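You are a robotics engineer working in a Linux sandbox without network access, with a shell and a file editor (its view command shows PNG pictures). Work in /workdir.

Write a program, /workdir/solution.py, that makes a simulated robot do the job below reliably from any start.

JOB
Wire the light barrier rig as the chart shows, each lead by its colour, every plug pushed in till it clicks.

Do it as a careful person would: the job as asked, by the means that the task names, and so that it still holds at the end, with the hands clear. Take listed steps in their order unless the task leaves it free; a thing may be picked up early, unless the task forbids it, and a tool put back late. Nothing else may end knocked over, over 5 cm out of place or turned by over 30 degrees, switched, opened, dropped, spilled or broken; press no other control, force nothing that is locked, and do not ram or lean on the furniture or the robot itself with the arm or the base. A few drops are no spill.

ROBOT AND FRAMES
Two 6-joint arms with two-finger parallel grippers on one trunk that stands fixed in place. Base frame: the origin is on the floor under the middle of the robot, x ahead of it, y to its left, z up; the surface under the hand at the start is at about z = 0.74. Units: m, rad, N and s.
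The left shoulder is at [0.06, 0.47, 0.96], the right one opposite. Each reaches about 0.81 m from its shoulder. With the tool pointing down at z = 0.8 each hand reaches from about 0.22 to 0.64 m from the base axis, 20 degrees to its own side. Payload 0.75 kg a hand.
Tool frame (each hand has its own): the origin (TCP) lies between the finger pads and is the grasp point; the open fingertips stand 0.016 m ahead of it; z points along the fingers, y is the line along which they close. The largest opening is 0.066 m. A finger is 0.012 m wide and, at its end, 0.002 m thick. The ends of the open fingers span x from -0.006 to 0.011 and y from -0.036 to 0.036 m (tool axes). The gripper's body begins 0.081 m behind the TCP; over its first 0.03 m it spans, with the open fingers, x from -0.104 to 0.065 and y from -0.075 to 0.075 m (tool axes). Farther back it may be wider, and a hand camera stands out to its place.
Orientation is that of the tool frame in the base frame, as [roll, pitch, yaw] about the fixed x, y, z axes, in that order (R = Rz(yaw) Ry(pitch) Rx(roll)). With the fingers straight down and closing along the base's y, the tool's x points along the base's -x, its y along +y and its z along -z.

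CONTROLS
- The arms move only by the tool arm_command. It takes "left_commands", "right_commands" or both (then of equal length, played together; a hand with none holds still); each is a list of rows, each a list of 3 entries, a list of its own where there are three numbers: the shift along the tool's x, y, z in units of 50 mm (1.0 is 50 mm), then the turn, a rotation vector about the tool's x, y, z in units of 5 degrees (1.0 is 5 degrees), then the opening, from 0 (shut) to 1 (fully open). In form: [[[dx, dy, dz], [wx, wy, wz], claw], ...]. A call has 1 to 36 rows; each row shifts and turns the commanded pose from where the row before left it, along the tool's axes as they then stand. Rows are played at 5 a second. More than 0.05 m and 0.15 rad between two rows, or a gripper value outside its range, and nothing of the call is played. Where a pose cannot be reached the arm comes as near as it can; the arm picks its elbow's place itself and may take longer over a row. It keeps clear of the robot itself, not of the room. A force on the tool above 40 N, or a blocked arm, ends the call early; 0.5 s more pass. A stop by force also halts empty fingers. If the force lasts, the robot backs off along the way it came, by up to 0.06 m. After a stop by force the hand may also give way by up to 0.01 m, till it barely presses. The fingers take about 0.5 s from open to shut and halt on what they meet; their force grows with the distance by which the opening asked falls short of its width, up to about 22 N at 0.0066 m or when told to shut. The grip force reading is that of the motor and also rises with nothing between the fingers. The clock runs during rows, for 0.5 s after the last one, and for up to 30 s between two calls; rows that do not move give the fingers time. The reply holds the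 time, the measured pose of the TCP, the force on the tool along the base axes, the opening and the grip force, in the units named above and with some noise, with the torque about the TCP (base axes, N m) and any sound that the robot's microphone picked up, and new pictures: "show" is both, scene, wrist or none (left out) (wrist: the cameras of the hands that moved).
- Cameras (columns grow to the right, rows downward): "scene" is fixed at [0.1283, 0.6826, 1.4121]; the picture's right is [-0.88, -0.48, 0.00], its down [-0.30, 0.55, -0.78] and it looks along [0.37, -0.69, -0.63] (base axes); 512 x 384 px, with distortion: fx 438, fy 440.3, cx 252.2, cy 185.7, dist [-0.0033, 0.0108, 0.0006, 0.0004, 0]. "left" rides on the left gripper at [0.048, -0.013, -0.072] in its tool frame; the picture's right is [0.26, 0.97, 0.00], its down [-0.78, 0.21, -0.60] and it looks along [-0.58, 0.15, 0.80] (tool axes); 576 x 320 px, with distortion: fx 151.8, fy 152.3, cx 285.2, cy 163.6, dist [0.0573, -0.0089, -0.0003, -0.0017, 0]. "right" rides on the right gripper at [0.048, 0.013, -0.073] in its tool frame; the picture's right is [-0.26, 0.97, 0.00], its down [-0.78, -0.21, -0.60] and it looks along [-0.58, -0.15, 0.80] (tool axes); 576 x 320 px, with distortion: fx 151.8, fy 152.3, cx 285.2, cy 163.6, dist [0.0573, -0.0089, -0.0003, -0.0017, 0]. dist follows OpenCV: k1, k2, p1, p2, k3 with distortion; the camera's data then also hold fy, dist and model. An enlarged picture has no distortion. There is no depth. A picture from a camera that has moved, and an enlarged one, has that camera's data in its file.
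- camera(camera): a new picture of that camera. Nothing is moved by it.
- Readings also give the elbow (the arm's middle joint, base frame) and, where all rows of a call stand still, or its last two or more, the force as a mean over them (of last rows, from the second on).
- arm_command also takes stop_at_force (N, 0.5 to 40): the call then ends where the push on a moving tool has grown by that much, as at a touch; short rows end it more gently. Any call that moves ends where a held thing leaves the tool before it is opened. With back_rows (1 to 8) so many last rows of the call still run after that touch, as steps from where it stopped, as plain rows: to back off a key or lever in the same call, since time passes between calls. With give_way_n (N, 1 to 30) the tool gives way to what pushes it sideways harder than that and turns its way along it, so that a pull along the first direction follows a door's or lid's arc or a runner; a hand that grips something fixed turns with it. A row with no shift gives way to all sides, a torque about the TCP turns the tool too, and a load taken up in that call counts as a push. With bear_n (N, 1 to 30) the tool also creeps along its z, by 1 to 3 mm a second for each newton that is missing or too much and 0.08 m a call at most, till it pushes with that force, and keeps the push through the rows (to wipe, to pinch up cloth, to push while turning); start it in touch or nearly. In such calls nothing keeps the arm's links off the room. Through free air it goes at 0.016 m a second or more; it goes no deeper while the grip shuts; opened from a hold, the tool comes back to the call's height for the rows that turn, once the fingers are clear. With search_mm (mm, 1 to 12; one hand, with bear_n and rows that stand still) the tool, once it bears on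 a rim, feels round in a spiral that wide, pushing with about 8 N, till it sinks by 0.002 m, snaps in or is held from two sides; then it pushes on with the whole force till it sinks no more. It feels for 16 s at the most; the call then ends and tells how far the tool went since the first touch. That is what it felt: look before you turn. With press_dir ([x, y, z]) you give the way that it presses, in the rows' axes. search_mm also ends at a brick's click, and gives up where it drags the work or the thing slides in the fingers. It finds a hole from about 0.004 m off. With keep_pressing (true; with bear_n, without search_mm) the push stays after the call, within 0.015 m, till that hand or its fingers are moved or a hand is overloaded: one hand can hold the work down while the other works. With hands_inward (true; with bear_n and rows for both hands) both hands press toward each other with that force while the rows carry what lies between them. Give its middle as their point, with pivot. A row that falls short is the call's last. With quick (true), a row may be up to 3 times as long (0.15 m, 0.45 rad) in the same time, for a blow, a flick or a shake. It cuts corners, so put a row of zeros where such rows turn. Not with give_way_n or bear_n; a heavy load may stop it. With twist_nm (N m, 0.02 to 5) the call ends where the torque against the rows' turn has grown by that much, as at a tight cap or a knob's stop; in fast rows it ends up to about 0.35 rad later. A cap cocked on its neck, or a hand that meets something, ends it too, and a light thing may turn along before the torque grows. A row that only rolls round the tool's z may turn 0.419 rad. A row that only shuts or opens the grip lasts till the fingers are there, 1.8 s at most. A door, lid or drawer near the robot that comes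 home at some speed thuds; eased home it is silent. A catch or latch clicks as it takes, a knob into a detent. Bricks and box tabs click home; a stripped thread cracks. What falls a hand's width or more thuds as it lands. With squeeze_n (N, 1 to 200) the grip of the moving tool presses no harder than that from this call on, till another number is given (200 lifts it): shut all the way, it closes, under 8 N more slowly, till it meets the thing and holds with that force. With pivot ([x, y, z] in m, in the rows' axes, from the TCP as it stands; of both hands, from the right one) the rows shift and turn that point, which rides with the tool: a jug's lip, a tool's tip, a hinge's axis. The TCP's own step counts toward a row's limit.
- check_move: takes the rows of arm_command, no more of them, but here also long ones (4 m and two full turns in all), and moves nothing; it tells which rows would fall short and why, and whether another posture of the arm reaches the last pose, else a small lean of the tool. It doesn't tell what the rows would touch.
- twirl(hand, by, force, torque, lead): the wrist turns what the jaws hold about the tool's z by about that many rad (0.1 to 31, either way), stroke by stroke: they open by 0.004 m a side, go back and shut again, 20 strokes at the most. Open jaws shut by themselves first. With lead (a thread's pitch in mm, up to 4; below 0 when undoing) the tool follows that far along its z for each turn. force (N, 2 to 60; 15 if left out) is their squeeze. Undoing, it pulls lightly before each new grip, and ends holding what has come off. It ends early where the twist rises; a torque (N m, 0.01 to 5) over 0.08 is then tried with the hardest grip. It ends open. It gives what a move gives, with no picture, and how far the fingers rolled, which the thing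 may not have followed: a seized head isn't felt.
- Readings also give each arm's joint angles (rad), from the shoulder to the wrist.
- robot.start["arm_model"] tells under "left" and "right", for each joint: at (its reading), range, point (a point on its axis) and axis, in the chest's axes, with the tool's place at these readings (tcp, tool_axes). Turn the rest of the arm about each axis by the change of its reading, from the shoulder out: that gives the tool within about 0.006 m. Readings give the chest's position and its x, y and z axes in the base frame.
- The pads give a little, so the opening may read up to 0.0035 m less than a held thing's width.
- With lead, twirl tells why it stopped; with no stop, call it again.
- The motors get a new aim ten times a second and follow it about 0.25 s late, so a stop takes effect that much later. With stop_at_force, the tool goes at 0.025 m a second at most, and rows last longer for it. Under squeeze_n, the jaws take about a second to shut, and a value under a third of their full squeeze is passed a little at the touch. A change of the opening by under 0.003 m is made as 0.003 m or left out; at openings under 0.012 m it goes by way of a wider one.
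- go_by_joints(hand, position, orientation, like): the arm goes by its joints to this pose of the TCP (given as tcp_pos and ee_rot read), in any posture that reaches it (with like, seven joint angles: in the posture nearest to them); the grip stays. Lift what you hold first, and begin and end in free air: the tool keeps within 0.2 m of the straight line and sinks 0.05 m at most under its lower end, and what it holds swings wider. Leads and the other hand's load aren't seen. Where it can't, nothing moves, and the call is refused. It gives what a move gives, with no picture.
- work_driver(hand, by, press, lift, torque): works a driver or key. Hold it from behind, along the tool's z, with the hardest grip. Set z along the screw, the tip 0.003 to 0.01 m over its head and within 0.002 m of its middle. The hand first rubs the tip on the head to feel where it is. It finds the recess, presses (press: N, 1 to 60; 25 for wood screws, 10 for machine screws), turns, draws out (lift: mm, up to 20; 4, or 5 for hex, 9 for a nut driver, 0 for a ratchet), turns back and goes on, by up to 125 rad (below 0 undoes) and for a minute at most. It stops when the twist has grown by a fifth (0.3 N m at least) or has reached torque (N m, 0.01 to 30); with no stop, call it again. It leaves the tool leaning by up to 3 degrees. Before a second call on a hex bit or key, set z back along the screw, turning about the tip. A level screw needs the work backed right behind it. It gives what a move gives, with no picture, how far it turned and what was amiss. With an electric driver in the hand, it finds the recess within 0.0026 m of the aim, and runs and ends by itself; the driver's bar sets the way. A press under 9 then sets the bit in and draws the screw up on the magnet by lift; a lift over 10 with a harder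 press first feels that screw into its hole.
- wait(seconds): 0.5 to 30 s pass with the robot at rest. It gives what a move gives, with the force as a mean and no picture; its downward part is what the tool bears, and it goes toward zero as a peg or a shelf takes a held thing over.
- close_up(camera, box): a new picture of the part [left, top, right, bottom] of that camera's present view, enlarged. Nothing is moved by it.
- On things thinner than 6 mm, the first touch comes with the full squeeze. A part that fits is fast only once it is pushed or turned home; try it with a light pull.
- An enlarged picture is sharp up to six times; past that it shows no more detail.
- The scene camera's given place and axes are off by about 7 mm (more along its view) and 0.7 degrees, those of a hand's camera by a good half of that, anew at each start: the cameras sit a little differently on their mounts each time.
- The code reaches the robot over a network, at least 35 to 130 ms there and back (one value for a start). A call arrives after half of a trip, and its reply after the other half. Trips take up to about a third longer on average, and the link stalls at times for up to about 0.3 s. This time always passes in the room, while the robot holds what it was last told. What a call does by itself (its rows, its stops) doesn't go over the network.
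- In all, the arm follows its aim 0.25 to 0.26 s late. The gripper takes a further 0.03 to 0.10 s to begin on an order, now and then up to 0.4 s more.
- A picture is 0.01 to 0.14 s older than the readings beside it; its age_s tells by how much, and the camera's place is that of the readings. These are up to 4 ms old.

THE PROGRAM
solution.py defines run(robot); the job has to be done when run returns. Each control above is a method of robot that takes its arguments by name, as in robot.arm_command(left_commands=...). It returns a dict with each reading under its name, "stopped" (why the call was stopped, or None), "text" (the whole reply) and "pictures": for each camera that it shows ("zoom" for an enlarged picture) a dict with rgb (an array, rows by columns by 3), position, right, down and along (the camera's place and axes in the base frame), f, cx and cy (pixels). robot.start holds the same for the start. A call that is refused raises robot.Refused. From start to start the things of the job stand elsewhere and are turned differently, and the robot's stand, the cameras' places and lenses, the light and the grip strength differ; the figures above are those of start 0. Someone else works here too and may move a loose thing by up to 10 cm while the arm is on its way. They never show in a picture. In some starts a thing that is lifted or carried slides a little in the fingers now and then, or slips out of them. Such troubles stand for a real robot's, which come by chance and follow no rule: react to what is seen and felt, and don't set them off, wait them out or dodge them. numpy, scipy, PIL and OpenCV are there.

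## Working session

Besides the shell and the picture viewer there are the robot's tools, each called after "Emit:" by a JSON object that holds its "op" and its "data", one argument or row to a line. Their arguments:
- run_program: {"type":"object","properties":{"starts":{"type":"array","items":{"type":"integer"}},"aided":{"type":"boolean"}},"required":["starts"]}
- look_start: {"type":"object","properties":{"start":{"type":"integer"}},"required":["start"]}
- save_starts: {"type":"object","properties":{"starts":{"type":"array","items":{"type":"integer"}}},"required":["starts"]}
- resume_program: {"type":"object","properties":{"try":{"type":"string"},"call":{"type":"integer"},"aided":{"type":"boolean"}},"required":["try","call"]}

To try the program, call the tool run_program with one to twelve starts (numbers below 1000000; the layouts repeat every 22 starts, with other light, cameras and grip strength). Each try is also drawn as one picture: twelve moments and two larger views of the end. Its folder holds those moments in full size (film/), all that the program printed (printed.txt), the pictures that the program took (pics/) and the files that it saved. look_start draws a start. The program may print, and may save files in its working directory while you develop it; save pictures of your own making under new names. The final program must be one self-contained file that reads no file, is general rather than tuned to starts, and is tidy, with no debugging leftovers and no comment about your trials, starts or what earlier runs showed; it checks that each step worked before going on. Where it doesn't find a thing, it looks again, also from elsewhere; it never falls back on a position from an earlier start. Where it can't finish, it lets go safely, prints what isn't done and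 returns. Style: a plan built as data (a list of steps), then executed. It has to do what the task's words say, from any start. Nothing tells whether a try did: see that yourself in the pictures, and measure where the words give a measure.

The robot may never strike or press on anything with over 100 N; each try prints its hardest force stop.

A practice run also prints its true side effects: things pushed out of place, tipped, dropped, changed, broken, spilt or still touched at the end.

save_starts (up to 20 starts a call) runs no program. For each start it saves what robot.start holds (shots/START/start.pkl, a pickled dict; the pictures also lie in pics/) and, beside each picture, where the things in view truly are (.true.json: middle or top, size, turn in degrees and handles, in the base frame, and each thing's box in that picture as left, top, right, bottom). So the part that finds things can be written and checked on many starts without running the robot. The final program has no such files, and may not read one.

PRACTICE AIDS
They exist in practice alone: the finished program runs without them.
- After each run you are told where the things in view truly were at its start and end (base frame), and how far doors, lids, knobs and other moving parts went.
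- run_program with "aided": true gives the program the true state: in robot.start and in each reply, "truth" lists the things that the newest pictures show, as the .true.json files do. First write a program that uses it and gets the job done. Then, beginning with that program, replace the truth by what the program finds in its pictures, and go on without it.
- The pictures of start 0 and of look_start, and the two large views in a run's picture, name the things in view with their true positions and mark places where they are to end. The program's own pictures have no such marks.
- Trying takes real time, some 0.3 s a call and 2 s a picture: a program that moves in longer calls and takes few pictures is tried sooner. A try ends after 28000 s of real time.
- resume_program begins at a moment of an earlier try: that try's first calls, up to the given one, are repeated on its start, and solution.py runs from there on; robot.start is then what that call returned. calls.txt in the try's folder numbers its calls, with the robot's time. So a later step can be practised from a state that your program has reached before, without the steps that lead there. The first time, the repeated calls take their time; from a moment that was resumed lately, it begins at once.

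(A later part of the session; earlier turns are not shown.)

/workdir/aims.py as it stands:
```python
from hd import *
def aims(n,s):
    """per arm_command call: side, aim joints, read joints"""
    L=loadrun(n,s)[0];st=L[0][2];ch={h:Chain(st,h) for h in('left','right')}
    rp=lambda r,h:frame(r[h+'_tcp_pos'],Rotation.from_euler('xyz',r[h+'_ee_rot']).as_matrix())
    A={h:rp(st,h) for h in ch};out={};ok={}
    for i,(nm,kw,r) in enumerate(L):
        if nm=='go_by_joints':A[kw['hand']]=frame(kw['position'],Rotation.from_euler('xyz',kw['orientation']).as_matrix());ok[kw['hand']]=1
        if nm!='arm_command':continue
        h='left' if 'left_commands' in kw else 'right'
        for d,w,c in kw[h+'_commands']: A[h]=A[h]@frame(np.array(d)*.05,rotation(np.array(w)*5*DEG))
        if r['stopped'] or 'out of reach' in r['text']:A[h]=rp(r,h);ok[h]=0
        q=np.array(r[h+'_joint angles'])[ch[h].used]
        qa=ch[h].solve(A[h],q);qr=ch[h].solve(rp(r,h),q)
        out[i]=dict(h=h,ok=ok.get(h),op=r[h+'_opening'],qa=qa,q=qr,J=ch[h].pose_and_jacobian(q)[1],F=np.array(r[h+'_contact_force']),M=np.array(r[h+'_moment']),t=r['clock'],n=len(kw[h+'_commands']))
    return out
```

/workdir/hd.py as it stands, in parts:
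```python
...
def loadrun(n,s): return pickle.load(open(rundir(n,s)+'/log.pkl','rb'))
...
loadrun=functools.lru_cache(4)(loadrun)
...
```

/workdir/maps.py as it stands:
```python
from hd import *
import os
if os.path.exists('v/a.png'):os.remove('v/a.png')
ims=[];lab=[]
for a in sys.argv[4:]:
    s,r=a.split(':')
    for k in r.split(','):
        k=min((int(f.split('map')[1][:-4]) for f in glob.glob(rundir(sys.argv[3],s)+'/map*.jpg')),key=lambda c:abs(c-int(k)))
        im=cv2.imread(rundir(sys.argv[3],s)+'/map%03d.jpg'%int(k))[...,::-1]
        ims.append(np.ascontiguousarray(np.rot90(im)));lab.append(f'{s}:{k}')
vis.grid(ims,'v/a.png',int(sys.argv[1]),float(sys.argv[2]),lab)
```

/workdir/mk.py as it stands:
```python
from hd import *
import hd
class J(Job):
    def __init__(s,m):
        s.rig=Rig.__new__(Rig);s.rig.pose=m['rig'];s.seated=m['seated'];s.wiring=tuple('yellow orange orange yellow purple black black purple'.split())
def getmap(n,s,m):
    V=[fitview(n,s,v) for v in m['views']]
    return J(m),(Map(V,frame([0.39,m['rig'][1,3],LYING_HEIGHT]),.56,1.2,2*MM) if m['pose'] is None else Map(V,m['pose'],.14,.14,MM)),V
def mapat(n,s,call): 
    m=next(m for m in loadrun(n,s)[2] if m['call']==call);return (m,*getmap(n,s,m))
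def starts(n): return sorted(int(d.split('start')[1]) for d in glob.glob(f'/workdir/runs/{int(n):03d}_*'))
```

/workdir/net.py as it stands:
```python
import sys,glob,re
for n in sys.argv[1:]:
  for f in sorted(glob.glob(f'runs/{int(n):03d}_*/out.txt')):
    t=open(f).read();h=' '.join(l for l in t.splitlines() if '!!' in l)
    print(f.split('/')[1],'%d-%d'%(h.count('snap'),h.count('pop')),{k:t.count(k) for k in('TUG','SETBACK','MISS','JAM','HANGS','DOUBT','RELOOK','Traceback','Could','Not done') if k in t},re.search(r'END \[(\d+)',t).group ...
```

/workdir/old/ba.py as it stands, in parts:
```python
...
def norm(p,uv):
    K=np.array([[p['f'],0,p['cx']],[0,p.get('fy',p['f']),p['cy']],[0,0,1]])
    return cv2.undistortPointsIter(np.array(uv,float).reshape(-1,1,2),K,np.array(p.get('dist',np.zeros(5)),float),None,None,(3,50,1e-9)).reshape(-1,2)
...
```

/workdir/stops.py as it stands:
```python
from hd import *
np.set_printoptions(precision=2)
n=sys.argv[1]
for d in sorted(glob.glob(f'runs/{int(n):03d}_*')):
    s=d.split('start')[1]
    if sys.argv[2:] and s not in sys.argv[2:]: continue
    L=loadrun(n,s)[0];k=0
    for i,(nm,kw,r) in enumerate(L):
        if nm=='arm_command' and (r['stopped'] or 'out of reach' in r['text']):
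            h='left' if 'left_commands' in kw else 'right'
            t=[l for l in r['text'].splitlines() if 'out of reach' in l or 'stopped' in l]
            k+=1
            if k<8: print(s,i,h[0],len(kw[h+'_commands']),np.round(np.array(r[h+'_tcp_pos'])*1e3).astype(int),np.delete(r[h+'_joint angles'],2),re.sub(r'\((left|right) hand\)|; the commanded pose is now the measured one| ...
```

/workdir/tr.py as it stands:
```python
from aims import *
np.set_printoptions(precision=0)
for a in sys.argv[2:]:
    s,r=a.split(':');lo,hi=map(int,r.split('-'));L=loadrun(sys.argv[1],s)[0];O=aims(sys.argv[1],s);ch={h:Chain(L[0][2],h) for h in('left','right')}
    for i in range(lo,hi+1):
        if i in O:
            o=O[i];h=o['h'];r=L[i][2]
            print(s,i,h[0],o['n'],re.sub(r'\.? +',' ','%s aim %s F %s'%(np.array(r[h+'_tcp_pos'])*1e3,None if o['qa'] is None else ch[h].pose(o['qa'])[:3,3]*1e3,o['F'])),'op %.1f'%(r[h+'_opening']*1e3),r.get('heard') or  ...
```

View /workdir/v/a.png

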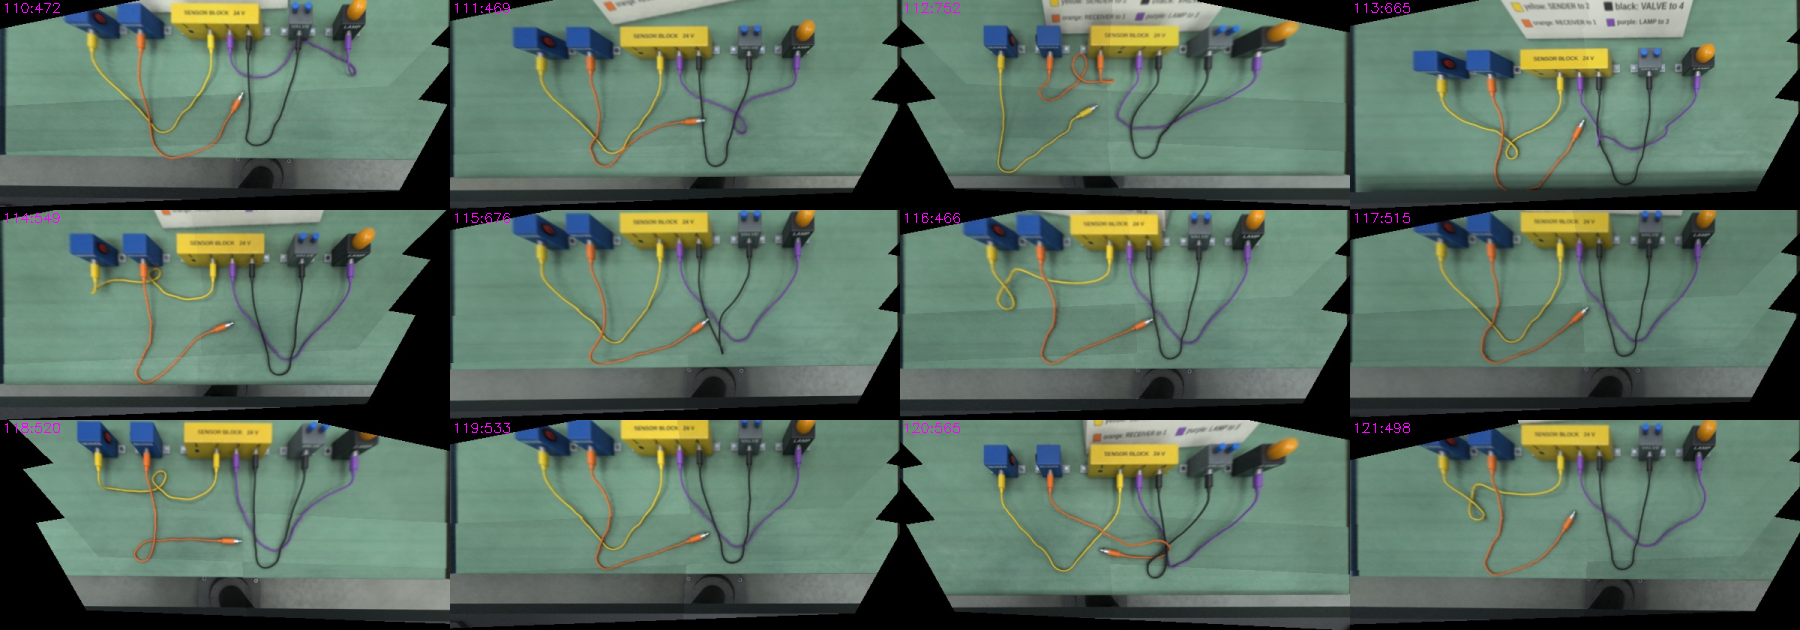

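Emit:
{"op": "run_program", "data": {
  "starts": [122,123,124,125,126,127,128,129,130,131,137,152]
}}

```text
start 122: the program ran to its end; ended at 791 s after 682 calls; force stops 1, the hardest at 40 N; side effects: none; picture: runs/041_start122/film.png
truly, at the start (base frame, m): yellow lead middle [0.274, 0.248, 0.743]; yellow plug middle [0.238, 0.093, 0.747], turned 167.0 degrees; yellow plug middle [0.284, 0.088, 0.747], turned 5.0 degrees; orange lead middle [0.468, -0.179, 0.743]; orange plug middle [0.401, -0.04, 0.747], turned -157.0 degrees; orange plug middle [0.441, -0.019, 0.747], turned 31.0 degrees; black lead middle [0.49, 0.225, 0.743]; black plug middle [0.431, 0.091, 0.747], turned 124.0 degrees; black plug middle [0.468, 0.064, 0.747], turned 141.0 degrees; purple lead middle [0.309, -0.209, 0.743]; purple plug middle [0.279, -0.052, 0.747], turned 175.0 degrees; purple plug middle [0.325, -0.05, 0.747], turned 10.0 degrees
truly, at the end (base frame, m): yellow lead middle [0.394, 0.235, 0.757]; yellow plug middle [0.495, 0.084, 0.775], turned -94.0 degrees; yellow plug middle [0.495, 0.375, 0.776], turned 125.0 degrees; orange lead middle [0.341, 0.199, 0.756]; orange plug middle [0.495, 0.254, 0.776], turned 91.0 degrees; orange plug middle [0.495, 0.132, 0.776], turned 80.0 degrees; black lead middle [0.351, -0.113, 0.755]; black plug middle [0.495, -0.135, 0.777], turned 84.0 degrees; black plug middle [0.495, -0.012, 0.775], turned -104.0 degrees; purple lead middle [0.358, -0.109, 0.756]; purple plug middle [0.495, 0.036, 0.776], turned -91.0 degrees; purple plug middle [0.495, -0.255, 0.775], turned 85.0 degrees

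start 123: the program ran to its end; ended at 850 s after 718 calls; force stops 1, the hardest at 40 N; side effects: none; picture: runs/041_start123/film.png
truly, at the start (base frame, m): yellow lead middle [0.328, 0.349, 0.743]; yellow plug middle [0.298, 0.187, 0.747], turned 34.0 degrees; yellow plug middle [0.348, 0.195, 0.748], turned -180.0 degrees; orange lead middle [0.334, -0.183, 0.743]; orange plug middle [0.401, -0.038, 0.747], turned 140.0 degrees; orange plug middle [0.439, -0.063, 0.747], turned -25.0 degrees; black lead middle [0.336, 0.328, 0.745]; black plug middle [0.398, 0.174, 0.747], turned 40.0 degrees; black plug middle [0.435, 0.212, 0.747], turned -157.0 degrees; purple lead middle [0.418, -0.087, 0.748]; purple plug middle [0.316, 0.033, 0.747], turned -153.0 degrees; purple plug middle [0.355, 0.056, 0.747], turned 36.0 degrees; wiring chart middle [0.71, 0.013, 0.873], turned -96.0 degrees
truly, at the end (base frame, m): yellow lead middle [0.416, 0.155, 0.759]; yellow plug middle [0.495, 0.035, 0.775], turned 0.0 degrees; yellow plug middle [0.495, 0.323, 0.776], turned 94.0 degrees; orange lead middle [0.34, 0.138, 0.757]; orange plug middle [0.495, 0.205, 0.777], turned 110.0 degrees; orange plug middle [0.495, 0.082, 0.776], turned -174.0 degrees; black lead middle [0.42, -0.019, 0.765]; black plug middle [0.495, -0.185, 0.776], turned -91.0 degrees; black plug middle [0.495, -0.061, 0.777], turned -86.0 degrees; purple lead middle [0.4, -0.168, 0.754]; purple plug middle [0.495, -0.014, 0.776], turned 84.0 degrees; purple plug middle [0.494, -0.305, 0.776], turned 92.0 degrees

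start 124: the program ran to its end; ended at 764 s after 657 calls; force stops 4, the hardest at 40 N; side effects: none; picture: runs/041_start124/film.png
truly, at the start (base frame, m): yellow lead middle [0.24, 0.297, 0.743]; yellow plug middle [0.215, 0.139, 0.747], turned 171.0 degrees; yellow plug middle [0.262, 0.139, 0.747], turned 9.0 degrees; orange lead middle [0.252, -0.252, 0.745]; orange plug middle [0.309, -0.112, 0.748], turned 159.0 degrees; orange plug middle [0.349, -0.119, 0.747], turned -1.0 degrees; black lead middle [0.434, 0.271, 0.743]; black plug middle [0.392, 0.122, 0.747], turned 149.0 degrees; black plug middle [0.435, 0.109, 0.747], turned 160.0 degrees; purple lead middle [0.239, -0.177, 0.745]; purple plug middle [0.218, -0.019, 0.747], turned 179.0 degrees; purple plug middle [0.262, -0.019, 0.747], turned 175.0 degrees
truly, at the end (base frame, m): yellow lead middle [0.404, 0.177, 0.756]; yellow plug middle [0.445, 0.325, 0.776], turned 90.0 degrees; yellow plug middle [0.444, 0.033, 0.775], turned 124.0 degrees; orange lead middle [0.299, 0.149, 0.754]; orange plug middle [0.445, 0.082, 0.776], turned -89.0 degrees; orange plug middle [0.445, 0.205, 0.776], turned -89.0 degrees; black lead middle [0.292, -0.142, 0.755]; black plug middle [0.445, -0.186, 0.775], turned -95.0 degrees; black plug middle [0.445, -0.062, 0.776], turned -91.0 degrees; purple lead middle [0.342, -0.178, 0.755]; purple plug middle [0.445, -0.015, 0.776], turned -82.0 degrees; purple plug middle [0.445, -0.305, 0.776], turned -94.0 degrees

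start 125: the program ran to its end; ended at 653 s after 571 calls; force stops 0; side effects: none; picture: runs/041_start125/film.png
truly, at the start (base frame, m): yellow lead middle [0.278, 0.322, 0.743]; yellow plug middle [0.317, 0.167, 0.747], turned -158.0 degrees; yellow plug middle [0.36, 0.185, 0.747], turned -158.0 degrees; orange lead middle [0.503, -0.305, 0.743]; orange plug middle [0.454, -0.153, 0.747], turned -178.0 degrees; orange plug middle [0.499, -0.146, 0.747], turned 17.0 degrees; black lead middle [0.435, 0.31, 0.743]; black plug middle [0.463, 0.152, 0.747], turned -173.0 degrees; black plug middle [0.507, 0.167, 0.747], turned -170.0 degrees; purple lead middle [0.279, -0.322, 0.743]; purple plug middle [0.317, -0.167, 0.747], turned -22.0 degrees; purple plug middle [0.36, -0.185, 0.747], turned -22.0 degrees
truly, at the end (base frame, m): yellow lead middle [0.407, 0.179, 0.754]; yellow plug middle [0.545, 0.034, 0.776], turned 99.0 degrees; yellow plug middle [0.544, 0.325, 0.776], turned 94.0 degrees; orange lead middle [0.395, 0.142, 0.764]; orange plug middle [0.545, 0.082, 0.775], turned -95.0 degrees; orange plug middle [0.545, 0.205, 0.775], turned -85.0 degrees; black lead middle [0.393, -0.128, 0.754]; black plug middle [0.544, -0.184, 0.777], turned -85.0 degrees; black plug middle [0.545, -0.062, 0.776], turned -96.0 degrees; purple lead middle [0.408, -0.158, 0.755]; purple plug middle [0.544, -0.014, 0.775], turned 87.0 degrees; purple plug middle [0.545, -0.305, 0.776], turned 93.0 degrees

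start 126: the program ran to its end; ended at 742 s after 604 calls; force stops 0; side effects: none; picture: runs/041_start126/film.png
truly, at the start (base frame, m): yellow lead middle [0.248, 0.353, 0.743]; yellow plug middle [0.285, 0.197, 0.747], turned -164.0 degrees; yellow plug middle [0.328, 0.215, 0.747], turned 33.0 degrees; orange lead middle [0.485, -0.22, 0.743]; orange plug middle [0.436, -0.078, 0.747], turned -158.0 degrees; orange plug middle [0.476, -0.058, 0.747], turned 31.0 degrees; black lead middle [0.458, 0.344, 0.743]; black plug middle [0.419, 0.189, 0.747], turned 163.0 degrees; black plug middle [0.465, 0.184, 0.747], turned 166.0 degrees; purple lead middle [0.291, -0.294, 0.743]; purple plug middle [0.285, -0.134, 0.747], turned 166.0 degrees; purple plug middle [0.331, -0.139, 0.747], turned 2.0 degrees
truly, at the end (base frame, m): yellow lead middle [0.357, 0.18, 0.755]; yellow plug middle [0.495, 0.034, 0.775], turned -95.0 degrees; yellow plug middle [0.495, 0.325, 0.776], turned 91.0 degrees; orange lead middle [0.345, 0.116, 0.762]; orange plug middle [0.495, 0.082, 0.776], turned -91.0 degrees; orange plug middle [0.495, 0.205, 0.776], turned -93.0 degrees; black lead middle [0.34, -0.124, 0.756]; black plug middle [0.495, -0.185, 0.776], turned -93.0 degrees; black plug middle [0.495, -0.062, 0.777], turned -21.0 degrees; purple lead middle [0.401, -0.161, 0.756]; purple plug middle [0.495, -0.014, 0.774], turned 76.0 degrees; purple plug middle [0.494, -0.305, 0.777], turned 89.0 degrees

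start 127: the program ran to its end; ended at 569 s after 523 calls; force stops 0; side effects: none; picture: runs/041_start127/film.png
truly, at the start (base frame, m): yellow lead middle [0.286, 0.11, 0.743]; yellow plug middle [0.262, -0.048, 0.747], turned 172.0 degrees; yellow plug middle [0.309, -0.048, 0.747], turned 10.0 degrees; orange lead middle [0.347, -0.283, 0.745]; orange plug middle [0.387, -0.128, 0.747], turned -22.0 degrees; orange plug middle [0.427, -0.145, 0.747], turned -24.0 degrees; black lead middle [0.468, 0.219, 0.743]; black plug middle [0.434, 0.067, 0.747], turned 153.0 degrees; black plug middle [0.479, 0.057, 0.747], turned 164.0 degrees; purple lead middle [0.336, -0.318, 0.744]; purple plug middle [0.286, -0.164, 0.747], turned 13.0 degrees; purple plug middle [0.332, -0.16, 0.748], turned -153.0 degrees; wiring chart middle [0.708, -0.033, 0.873], turned -101.0 degrees
truly, at the end (base frame, m): yellow lead middle [0.432, 0.134, 0.767]; yellow plug middle [0.495, -0.065, 0.776], turned 84.0 degrees; yellow plug middle [0.495, 0.225, 0.776], turned 126.0 degrees; orange lead middle [0.34, 0.047, 0.755]; orange plug middle [0.495, 0.105, 0.776], turned -90.0 degrees; orange plug middle [0.495, -0.019, 0.776], turned 90.0 degrees; black lead middle [0.341, -0.233, 0.755]; black plug middle [0.495, -0.285, 0.776], turned -89.0 degrees; black plug middle [0.495, -0.162, 0.775], turned 99.0 degrees; purple lead middle [0.429, -0.314, 0.767]; purple plug middle [0.495, -0.115, 0.776], turned -93.0 degrees; purple plug middle [0.495, -0.405, 0.777], turned -111.0 degrees

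start 128: the program ran to its end; ended at 792 s after 660 calls; force stops 0; side effects: none; picture: runs/041_start128/film.png
truly, at the start (base frame, m): yellow lead middle [0.304, 0.234, 0.743]; yellow plug middle [0.238, 0.089, 0.747], turned 156.0 degrees; yellow plug middle [0.282, 0.076, 0.747], turned -6.0 degrees; orange lead middle [0.44, -0.29, 0.743]; orange plug middle [0.378, -0.142, 0.747], turned -173.0 degrees; orange plug middle [0.423, -0.131, 0.747], turned 22.0 degrees; black lead middle [0.481, 0.227, 0.743]; black plug middle [0.43, 0.081, 0.747], turned 144.0 degrees; black plug middle [0.472, 0.065, 0.747], turned 156.0 degrees; purple lead middle [0.299, -0.168, 0.743]; purple plug middle [0.363, -0.021, 0.747], turned 141.0 degrees; purple plug middle [0.401, -0.045, 0.747], turned -24.0 degrees
truly, at the end (base frame, m): yellow lead middle [0.357, 0.128, 0.755]; yellow plug middle [0.495, -0.016, 0.775], turned 96.0 degrees; yellow plug middle [0.495, 0.275, 0.776], turned -90.0 degrees; orange lead middle [0.37, 0.037, 0.767]; orange plug middle [0.495, 0.032, 0.776], turned -92.0 degrees; orange plug middle [0.495, 0.155, 0.775], turned 92.0 degrees; black lead middle [0.364, -0.111, 0.773]; black plug middle [0.494, -0.234, 0.776], turned -86.0 degrees; black plug middle [0.495, -0.112, 0.777], turned -32.0 degrees; purple lead middle [0.408, -0.177, 0.765]; purple plug middle [0.495, -0.063, 0.776], turned -101.0 degrees; purple plug middle [0.494, -0.354, 0.775], turned -83.0 degrees

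start 129: the program ran to its end; ended at 2122 s after 1858 calls; force stops 0; side effects: none; picture: runs/041_start129/film.png
truly, at the start (base frame, m): yellow lead middle [0.239, 0.3, 0.743]; yellow plug middle [0.259, 0.142, 0.747], turned 9.0 degrees; orange lead middle [0.27, -0.149, 0.743]; orange plug middle [0.275, 0.012, 0.747], turned 144.0 degrees; orange plug middle [0.314, -0.012, 0.747], turned -27.0 degrees; black lead middle [0.434, 0.369, 0.743]; black plug middle [0.394, 0.214, 0.747], turned 162.0 degrees; black plug middle [0.44, 0.209, 0.747], turned 166.0 degrees; purple lead middle [0.225, -0.27, 0.743]; purple plug middle [0.187, -0.115, 0.747], turned 178.0 degrees; purple plug middle [0.232, -0.11, 0.747], turned 14.0 degrees; wiring chart middle [0.685, 0.093, 0.873], turned -97.0 degrees
truly, at the end (base frame, m): yellow lead middle [0.335, 0.154, 0.765]; yellow plug middle [0.445, 0.033, 0.775], turned -107.0 degrees; yellow plug middle [0.445, 0.324, 0.776], turned 93.0 degrees; orange lead middle [0.298, 0.115, 0.752]; orange plug middle [0.445, 0.205, 0.776], turned -92.0 degrees; orange plug middle [0.445, 0.082, 0.776], turned -90.0 degrees; black lead middle [0.29, -0.113, 0.766]; black plug middle [0.445, -0.185, 0.775], turned 92.0 degrees; black plug middle [0.445, -0.062, 0.776], turned -96.0 degrees; purple plug middle [0.164, -0.083, 0.756], turned -93.0 degrees

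start 130: the program ran to its end; ended at 806 s after 638 calls; force stops 0; side effects: none; picture: runs/041_start130/film.png
truly, at the start (base frame, m): yellow lead middle [0.335, 0.34, 0.743]; yellow plug middle [0.246, 0.207, 0.747], turned 147.0 degrees; yellow plug middle [0.288, 0.188, 0.747], turned -15.0 degrees; orange lead middle [0.336, -0.233, 0.744]; orange plug middle [0.373, -0.084, 0.747], turned 157.0 degrees; orange plug middle [0.418, -0.089, 0.747], turned 151.0 degrees; black lead middle [0.454, 0.267, 0.744]; black plug middle [0.38, 0.14, 0.747], turned 143.0 degrees; black plug middle [0.419, 0.112, 0.747], turned -34.0 degrees; purple lead middle [0.263, -0.249, 0.744]; purple plug middle [0.245, -0.09, 0.747], turned 1.0 degrees; purple plug middle [0.291, -0.092, 0.747], turned -2.0 degrees; wiring chart middle [0.713, 0.196, 0.873], turned -93.0 degrees
truly, at the end (base frame, m): yellow lead middle [0.38, 0.229, 0.755]; yellow plug middle [0.495, 0.375, 0.775], turned -141.0 degrees; yellow plug middle [0.495, 0.084, 0.775], turned -112.0 degrees; orange lead middle [0.342, 0.181, 0.767]; orange plug middle [0.495, 0.132, 0.775], turned -96.0 degrees; orange plug middle [0.494, 0.254, 0.776], turned -87.0 degrees; black lead middle [0.346, -0.076, 0.756]; black plug middle [0.495, -0.135, 0.776], turned -91.0 degrees; black plug middle [0.495, -0.012, 0.775], turned 96.0 degrees; purple lead middle [0.358, -0.116, 0.755]; purple plug middle [0.495, 0.036, 0.776], turned -81.0 degrees; purple plug middle [0.495, -0.255, 0.776], turned -90.0 degrees

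start 131: the program ran to its end; ended at 686 s after 609 calls; force stops 0; side effects: none; picture: runs/041_start131/film.png
truly, at the start (base frame, m): yellow lead middle [0.244, 0.31, 0.743]; yellow plug middle [0.211, 0.154, 0.747], turned 168.0 degrees; yellow plug middle [0.257, 0.151, 0.747], turned 6.0 degrees; orange lead middle [0.469, -0.106, 0.765]; orange plug middle [0.361, 0.003, 0.747], turned -151.0 degrees; orange plug middle [0.398, 0.029, 0.747], turned 37.0 degrees; black lead middle [0.406, 0.343, 0.743]; black plug middle [0.347, 0.2, 0.747], turned 143.0 degrees; black plug middle [0.389, 0.182, 0.747], turned 154.0 degrees; purple lead middle [0.292, -0.306, 0.743]; purple plug middle [0.283, -0.147, 0.747], turned 167.0 degrees; purple plug middle [0.328, -0.151, 0.747], turned 3.0 degrees; wiring chart middle [0.656, 0.068, 0.873], turned -91.0 degrees
truly, at the end (base frame, m): yellow lead middle [0.307, 0.23, 0.756]; yellow plug middle [0.445, 0.084, 0.776], turned -90.0 degrees; yellow plug middle [0.445, 0.375, 0.777], turned 72.0 degrees; orange lead middle [0.306, 0.2, 0.776]; orange plug middle [0.445, 0.256, 0.777], turned -104.0 degrees; orange plug middle [0.445, 0.132, 0.776], turned -90.0 degrees; black lead middle [0.29, -0.083, 0.758]; black plug middle [0.445, -0.135, 0.777], turned 86.0 degrees; black plug middle [0.445, -0.012, 0.776], turned 91.0 degrees; purple lead middle [0.308, -0.106, 0.754]; purple plug middle [0.445, 0.036, 0.776], turned 89.0 degrees; purple plug middle [0.444, -0.255, 0.776], turned 85.0 degrees

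start 137: the program ran to its end; ended at 789 s after 670 calls; force stops 0; side effects: none; picture: runs/041_start137/film.png
truly, at the start (base frame, m): yellow lead middle [0.296, 0.335, 0.744]; yellow plug middle [0.324, 0.178, 0.747], turned -167.0 degrees; yellow plug middle [0.368, 0.192, 0.747], turned 140.0 degrees; orange lead middle [0.402, -0.197, 0.743]; orange plug middle [0.446, -0.043, 0.747], turned 146.0 degrees; orange plug middle [0.487, -0.062, 0.747], turned 143.0 degrees; black lead middle [0.353, 0.224, 0.743]; black plug middle [0.377, 0.065, 0.747], turned 180.0 degrees; black plug middle [0.421, 0.079, 0.747], turned -174.0 degrees; purple lead middle [0.367, -0.316, 0.744]; purple plug middle [0.318, -0.163, 0.747], turned 150.0 degrees; purple plug middle [0.365, -0.157, 0.747], turned 13.0 degrees
truly, at the end (base frame, m): yellow lead middle [0.412, 0.161, 0.755]; yellow plug middle [0.544, 0.325, 0.776], turned -93.0 degrees; yellow plug middle [0.545, 0.034, 0.776], turned 82.0 degrees; orange lead middle [0.39, 0.152, 0.755]; orange plug middle [0.545, 0.205, 0.776], turned -85.0 degrees; orange plug middle [0.544, 0.082, 0.776], turned 83.0 degrees; black lead middle [0.449, -0.057, 0.757]; black plug middle [0.545, -0.062, 0.776], turned -90.0 degrees; black plug middle [0.545, -0.184, 0.776], turned 88.0 degrees; purple lead middle [0.409, -0.149, 0.751]; purple plug middle [0.545, -0.014, 0.775], turned 85.0 degrees; purple plug middle [0.544, -0.305, 0.776], turned -87.0 degrees

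start 152: the program ran to its end; ended at 1137 s after 948 calls; force stops 2, the hardest at 48 N; side effects: none; picture: runs/041_start152/film.png
truly, at the start (base frame, m): yellow lead middle [0.335, 0.341, 0.743]; yellow plug middle [0.246, 0.208, 0.747], turned 147.0 degrees; yellow plug middle [0.288, 0.188, 0.747], turned -15.0 degrees; orange lead middle [0.336, -0.233, 0.744]; orange plug middle [0.373, -0.084, 0.747], turned 157.0 degrees; orange plug middle [0.418, -0.089, 0.747], turned 151.0 degrees; black lead middle [0.453, 0.268, 0.744]; black plug middle [0.38, 0.14, 0.747], turned 143.0 degrees; black plug middle [0.418, 0.112, 0.747], turned -34.0 degrees; purple lead middle [0.263, -0.249, 0.744]; purple plug middle [0.245, -0.09, 0.747], turned 1.0 degrees; purple plug middle [0.291, -0.092, 0.747], turned -2.0 degrees; wiring chart middle [0.713, 0.196, 0.873], turned -93.0 degrees
truly, at the end (base frame, m): yellow lead middle [0.398, 0.238, 0.761]; yellow plug middle [0.495, 0.084, 0.776], turned 91.0 degrees; yellow plug middle [0.495, 0.375, 0.776], turned 85.0 degrees; orange lead middle [0.368, 0.14, 0.763]; orange plug middle [0.495, 0.132, 0.776], turned 90.0 degrees; orange plug middle [0.495, 0.255, 0.776], turned 91.0 degrees; black lead middle [0.419, 0.013, 0.768]; black plug middle [0.495, -0.134, 0.777], turned -83.0 degrees; black plug middle [0.495, -0.012, 0.776], turned 92.0 degrees; purple lead middle [0.372, -0.071, 0.762]; purple plug middle [0.495, 0.037, 0.776], turned -83.0 degrees; purple plug middle [0.494, -0.253, 0.776], turned 88.0 degrees
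```

```bash
cd /workdir; python net.py 41; python stops.py 41 | cut -c1-170; grep -h SETBACK runs/04[01]_*/out.txt | sed 's/\[.*//;s/row [0-9]*/row/' | sort | uniq -c
```

```text
041_start122 9-1 {'TUG': 3, 'SETBACK': 3} 682
041_start123 9-1 {'TUG': 4, 'SETBACK': 3, 'MISS': 1, 'JAM': 1, 'HANGS': 1} 718
041_start124 8-0 {'TUG': 3, 'SETBACK': 5} 657
041_start125 8-0 {'TUG': 2, 'MISS': 1, 'JAM': 1, 'HANGS': 1} 571
041_start126 8-0 {'TUG': 2, 'JAM': 1, 'HANGS': 1} 604
041_start127 8-0 {'TUG': 1, 'MISS': 1} 523
041_start128 8-0 {'TUG': 1, 'SETBACK': 1} 660
041_start129 6-0 {'TUG': 58, 'SETBACK': 59, 'JAM': 1, 'HANGS': 1, 'Could': 14, 'Not done': 1} 1858
041_start130 8-0 {'TUG': 5, 'MISS': 2} 638
041_start131 8-0 {'TUG': 1} 609
041_start137 8-0 {'TUG': 3} 670
041_start152 8-0 {'TUG': 10, 'SETBACK': 7, 'JAM': 1, 'HANGS': 1, 'Could': 1} 948
122 306 r 20 [ 319 -131  832] [ 0.92  0.38  1.87  0.    0.76 -0.01] stopped in row 12 : the force on the tool passed its limit at 40 N 
122 367 l 36 [261 133 858] [ 0.82  0.27  2.01  0.58  0.85 -1.2 ] stopped in row 5 : the held thing left the tool
123 385 l 19 [314  53 825] [1.02 0.55 1.59 0.03 0.86 2.56] stopped in row 13 : the force on the tool passed its limit at 40 N 
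124 269 r 2 [339 -41 757] [0.98 0.83 1.32 0.03 1.   0.52] stopped in row 1 : the force on the tool passed its limit at 40 N 
124 292 l 2 [337 -41 757] [ 1.09  1.09  0.79 -0.06  1.26  1.62] stopped in row 1 : the force on the tool passed its limit at 40 N 
124 315 r 2 [334 -48 757] [0.98 0.8  1.37 0.03 0.97 0.45] stopped in row 1 : the force on the tool passed its limit at 40 N 
124 400 l 36 [381 236 981] [ 0.38  0.39  1.43  0.51  1.74 -1.04] stopped in row 14 : the held thing left the tool
124 485 r 36 [495  35 924] [ 1.07  0.93  0.8  -0.92  1.06 -1.7 ] stopped in row 25 : the force on the tool passed its limit at 40 N 
128 105 r 32 [343 -54 874] [ 0.96  0.41  1.67  0.03  0.71 -0.02] stopped in row 6 : the held thing left the tool
129 109 r 14 [ 212 -283  763] [ 0.67  0.53  2.13  0.3   1.1  -1.32] stopped in row 9 : the held thing left the tool
129 730 l 23 [379  22 877] [ 0.94  0.57  1.39  0.04  0.88 -0.02] stopped in row 6 : the held thing left the tool
152 189 r 2 [ 317 -299  755] [ 0.59  0.37  2.28 -0.02  0.48  1.7 ] stopped in row 1 : the force on the tool passed its limit at 40 N 
152 595 l 1 [342 173 770] [ 0.82  0.53  1.86 -0.03  0.74  0.34] stopped in row 1 : the force on the tool passed its limit at 48 N 
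      4   SETBACK no hand can get at the orange lead 
     55   SETBACK no hand can get at the purple lead 
      1   SETBACK no hand can get at the yellow lead 
      1   SETBACK stopped in row (left hand): the arm was blocked (hand on something outside); the commanded pose is now the measured one 
      4   SETBACK stopped in row (left hand): the force on the tool passed its limit at 40 N (the readings are from after the stop); the commanded pose is now the measured one 
      1   SETBACK stopped in row (left hand): the force on the tool passed its limit at 48 N (the readings are from after the stop); the commanded pose is now the measured one 
      3   SETBACK stopped in row (left hand): the held thing left the tool; the commanded pose is now the measured one 
      5   SETBACK stopped in row (right hand): the force on the tool passed its limit at 40 N (the readings are from after the stop); the commanded pose is now the measured one 
      2   SETBACK stopped in row (right hand): the held thing left the tool; the commanded pose is now the measured one 
      2   SETBACK the fingers did not close on the lead alone 
      4   SETBACK the lead is not where it was seen 
      2   SETBACK the plug does not come to lie where it can be gripped well 
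      4   SETBACK the plug does not sit right in the fingers 
```

```bash
cd /workdir && python brief.py 41 129:4 | cut -c1-400 | head -4; python tr.py 41 129:98-112 | cut -c1-120; python maps.py 2 1.3 41 129:95,121,131,1800
```

```text
== 041_start129 
4p r: m100(238,-106,98)(193,-112,90) TUG 69 0.00 R0/0/35/0 PULL [ 199 -175] [ 354 -175] 0.03 DRAW114+ <LOST> ![109]
4p r: m123(239,-108,90) m133(239,-108,90) R78/0/17/0 c0.09 lay(380,-75,25) m157(274,-109,7) m167(274,-109,7) R31/0/0/0 lay(380,-45,0) m191 m201 TUG 1 0.28 !no_hand_get_purple_lea[201]
4p r: m210 m220 TUG 1 0.28 !no_hand_get_purple_lea[220]
129 98 r 3 [ 345 -140 1075.] aim [ 346 -138 1082.] F [-12 -10 -8.] op 65.9  
129 101 r 17 [ 227 -182 796.] aim [ 225 -181 796.] F [2 1 4.] op 38.0  
129 103 r 1 [ 217 -182 777.] aim [ 217 -181 778.] F [1 1 4.] op 17.0  
129 105 r 1 [ 212 -182 770.] aim [ 211 -181 770.] F [3 3 4.] op 17.0  
129 106 r 1 [ 207 -183 762.] aim [ 206 -182 764.] F [4 2 4.] op 17.0  
129 107 r 1 [ 206 -183 761.] aim [ 204 -182 761.] F [3 1 8.] op 16.8  
129 108 r 2 [ 204 -183 759.] aim [ 204 -182 761.] F [2 2 4.] op 2.3  
129 109 r 14 [ 212 -283 763.] aim [ 212 -283 763.] F [-2 -2 0.] op 0.0  row 9 (right hand): the held thing left the tool
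129 110 r 1 [ 212 -283 763.] aim [ 213 -282 766.] F [ 1 -0 -4.] op 0.0  
129 111 r 2 [ 210 -283 765.] aim [ 213 -282 766.] F [-0 0 -2.] op 23.3  
129 112 r 4 [ 232 -281 795.] aim [ 237 -278 800.] F [-4 -1 -8.] op 23.9  
```

View /workdir/v/a.png

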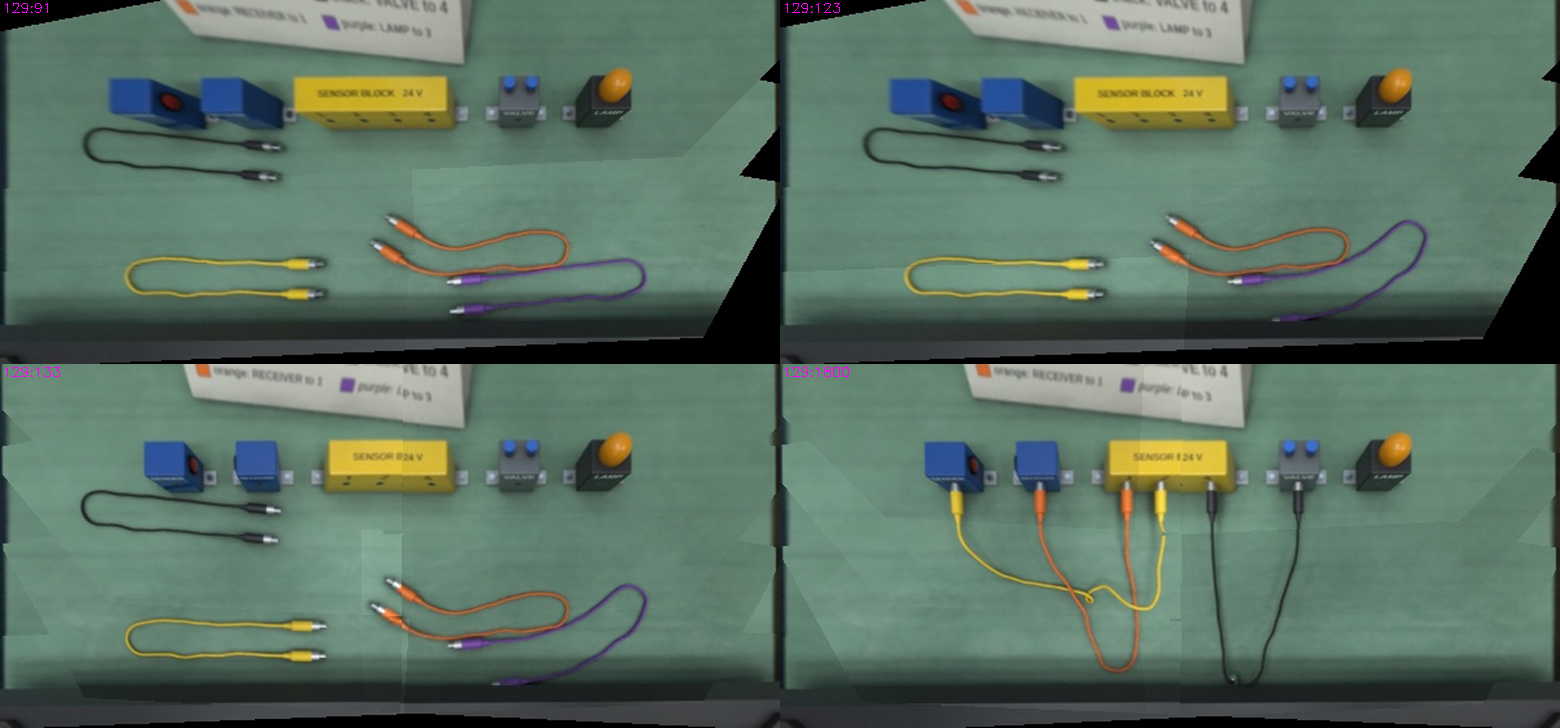

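```bash
cd /workdir && python brief.py 41 152:12 | cut -c1-420; python brief.py 41 124:5301 | cut -c1-300;  python brief.py 41 122:530 123:30 | cut -c1-300; grep -n "no hand" runs/041_start152/out.txt | head -1
```

```text
== 041_start152 
1o l: m715(508,-214,0)(490,-183,60)(508,-204,-22) TUG 8 0.00 !no_hand_get_orange_lea[715]
1o l: m724(508,-214,0)(490,-183,60)(508,-204,-22) TUG 8 0.00 !no_hand_get_orange_lea[724]
1o l: m733(508,-214,0)(490,-183,60)(508,-204,-22) TUG 8 0.00 !no_hand_get_orange_lea[733]
1o l: m742(508,-214,0)(490,-183,60)(508,-204,-30) TUG 8 0.00 !no_hand_get_orange_lea[742]
2o l: m751(508,-214,0)(490,-183,60)(508,-204,-22) TUG 54 0.00 R0 PULL [ 411 -212] [295  60] 0.06 DRAW114+ m774(466,26,15)(486,-161,60) R46/20/-17/0 c0.10 lay(395,90,50) m799(472,22,15)(369,71,68) L28 <snap> EMPTY 1 HANGS 4 JAM
1o l: m877(462,23,-15) TUG 27 0.00 L0/0/0/0 PULL [339   3] [401 342] 0.11 DRAW84+ m900(467,243,-38) L34 <snap> SEATED 8 END [948 t=1137] real 1554 cpu 204
== 041_start124 
5b r: m261(364,-21,30) R72/0/0/0 <40N> ![269]
5b r: m283(367,-20,38) L72/0/0/0 c0.07 <40N> ![292]
5b r: m306(368,-25,30) R84/0/0/0 <40N> ![315]
5b r: m329(371,-22,38) TUG 70 0.00 R0/0/0/0 PULL [330 -48] [282 -18] 0.02 DRAW75 m351(321,10,45) R31 <snap>
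3y l: m390(213,143,-90)(264,141,-98) L16/20/-35/0 c0.14 lay(380,60,-25) <LOST> ![400]
3y l: m414(280,137,-98) m424(280,137,-98) L31 <snap>
0y l: m465 m475 TUG 31 0.31 R0/30/0/0 c0.10 PULL [197  36] [517  33 955] [ 348 -140] 0.33 DRAW75 <40N> ![485]
0y l: m499(264,-15,-165) L31 <snap>
1o l: m538(342,-94,82) m548(340,-88,75)(362,-92,75) TUG 69 0.00 R0/0/0/0 PULL [ 316 -164] [281 -17] 0.05 DRAW114+ m570(327,61,68)(296,60,75) L31 <snap> END [657 t=764] real 1058 cpu 122
== 041_start122 
5b r: m293(442,17,7) NOROOM TUG 70 0.00 R0/0/0/0 PULL [299 -73] [ 281 -257] 0.14 <40N> ![306] <pop>
5b r: m320(398,5,30) R40 <snap>
3y l: m357(286,89,-98)(238,95,-98) L31/20/-8/0 <LOST> ![367]
3y l: m381(247,97,-90)(286,85,-98) L31/20/-8/0 <snap>
0y l: m423(351,-29,-90) L31 <snap> END [682 t=791] real 1118 cpu 110
== 041_start123 
3y l: m281(317,-68,90)(347,-28,38) NOROOM TUG 22 0.00 R0/0/0/0 PULL [293 -62] [302  41] 0.03 DRAW15 m310(362,64,30)(358,-68,60) L31 <snap>
0y l: m351(358,-72,60) TUG 70 0.00 R0/0/0/0 c0.12 PULL [ 305 -132] [282  61] 0.05 DRAW40+ m374(388,50,30) TUG 70 0.00 L0/0/0/0 PULL [294   0] [260 122] 0.08 DRAW70+ <40N> ![385]
0y l: m399(372,38,15) L40 <pop> <snap> END [718 t=850] real 1180 cpu 107
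315:  SETBACK no hand can get at the orange lead [715 t=860]
```

```bash
cd /workdir; diff -rq src old/src_040; python maps.py 2 1.3 41 152:715 122:293 123:374 124:261; python tr.py 41 124:266-269 124:289-292 152:186-189 | cut -c1-100
```

```text
124 266 r 1 [335 -39 761.] aim [340 -34 767.] F [ -7 -11 5.] op 16.5  
124 267 r 1 [336 -38 757.] aim [340 -35 759.] F [ -9 -12 10.] op 16.8  
124 268 r 1 [336 -37 757.] aim [340 -37 751.] F [-2 -2 21.] op 17.4  
124 269 r 2 [339 -41 757.] aim [339 -41 757.] F [4 7 3.] op 5.8  row 1 (right hand): the force on th
124 289 l 1 [335 -39 766.] aim [343 -39 771.] F [ 2 -4 4.] op 17.1  
124 290 l 1 [335 -38 757.] aim [344 -43 766.] F [-11 21 6.] op 16.8  
124 291 l 1 [336 -40 757.] aim [344 -45 762.] F [-13 25 10.] op 18.3  
124 292 l 2 [337 -41 757.] aim [337 -41 757.] F [ 6 -10 -1.] op 10.7  row 1 (left hand): the force o
152 186 r 1 [ 316 -298 766.] aim [ 318 -298 766.] F [2 1 5.] op 17.0  
152 187 r 1 [ 317 -298 759.] aim [ 319 -299 758.] F [2 2 5.] op 17.0  
152 188 r 1 [ 317 -298 756.] aim [ 319 -299 754.] F [ 0 0 16.] op 17.6  
152 189 r 2 [ 317 -299 755.] aim [ 317 -299 755.] F [2 1 0.] op 7.4  row 1 (right hand): the force o
```

View /workdir/v/a.png

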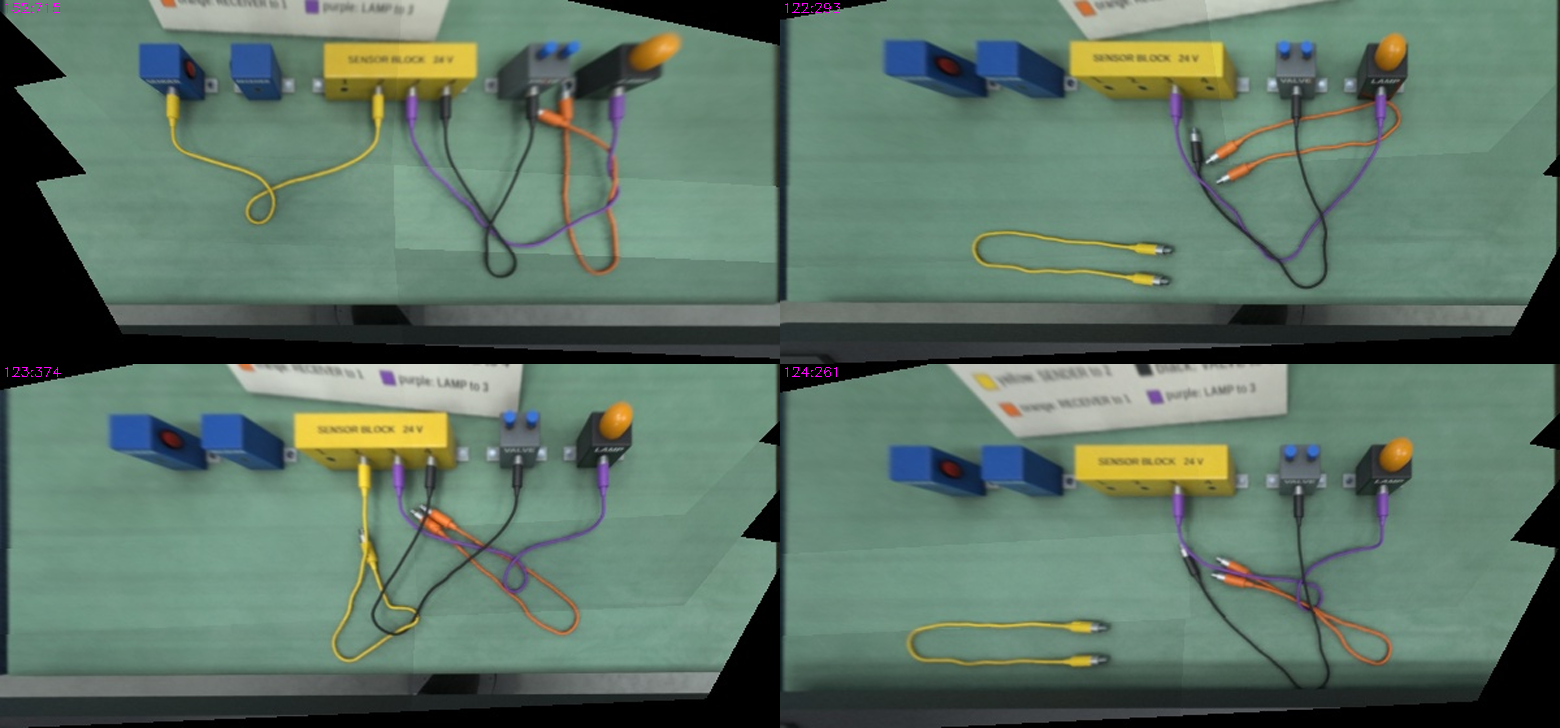

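```bash
cd /workdir && cat > t23.py <<'E'
from mk import *
R=[]
for n in (32,35,40,41):
  for s in starts(n):
    L=loadrun(n,s)[0];H={'left':[],'right':[]}
    for i,(name,kw,r) in enumerate(L):
        if name!='arm_command':continue
        h='left' if 'left_commands' in kw else 'right';c=kw[h+'_commands'][-1][2];q=H[h]
        if c==0 and len(q)>3 and q[-1][0]>0:
            R.append((q[-1][0]*66<20,q[-1][1][2]-q[-3][1][2],norm(q[-1][1]-q[-3][1]),bool(r['stopped']),r[h+'_contact_force'][2]-q[-3][1][2],r[h+'_opening']*1e3))
        q.append((c,np.array(r[h+'_contact_force'])))
R=np.array(R)
for cab in (0,1):
  for a,b in ((-99,2),(2,4),(4,6),(6,9),(9,14),(14,99)):
    m=(R[:,0]==cab)&(R[:,1]>=a)&(R[:,1]<b)
    if m.any():print(cab,a,b,m.sum(),'stops',R[m,3].sum(),'after',np.percentile(R[m,4],[10,50,90]).round(),'open',np.percentile(R[m,5],[10,50,90]).round(1))
print(R[R[:,3]>0,:3].round(1).tolist())
E
python t23.py
```

```text
0 -99 2 336 stops 0.0 after [-1.  0.  2.] open [13.4 13.6 13.9]
0 2 4 135 stops 0.0 after [0. 2. 4.] open [13.4 13.7 13.9]
0 4 6 75 stops 0.0 after [1. 4. 6.] open [13.4 13.6 14. ]
0 6 9 45 stops 0.0 after [3. 5. 7.] open [13.5 13.7 13.9]
0 9 14 6 stops 0.0 after [4. 6. 9.] open [13.3 13.6 13.6]
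0 14 99 1 stops 0.0 after [19. 19. 19.] open [13.5 13.5 13.5]
1 -99 2 45 stops 0.0 after [-1.  1.  4.] open [2.1 2.6 3.6]
1 2 4 79 stops 1.0 after [0. 3. 5.] open [2.  2.6 3.2]
1 4 6 54 stops 0.0 after [2. 4. 6.] open [1.3 2.6 3.5]
1 6 9 25 stops 1.0 after [1. 6. 8.] open [2.2 2.7 5. ]
1 9 14 8 stops 2.0 after [-3.  7. 11.] open [2.2 3.2 6.3]
1 14 99 9 stops 3.0 after [-4. 14. 18.] open [2.6 2.8 5.6]
[[1.0, 13.9, 26.6], [1.0, 3.9, 4.5], [1.0, 18.0, 23.4], [1.0, 15.9, 18.8], [1.0, 6.8, 33.7], [1.0, 19.6, 19.6], [1.0, 10.3, 10.4]]
```

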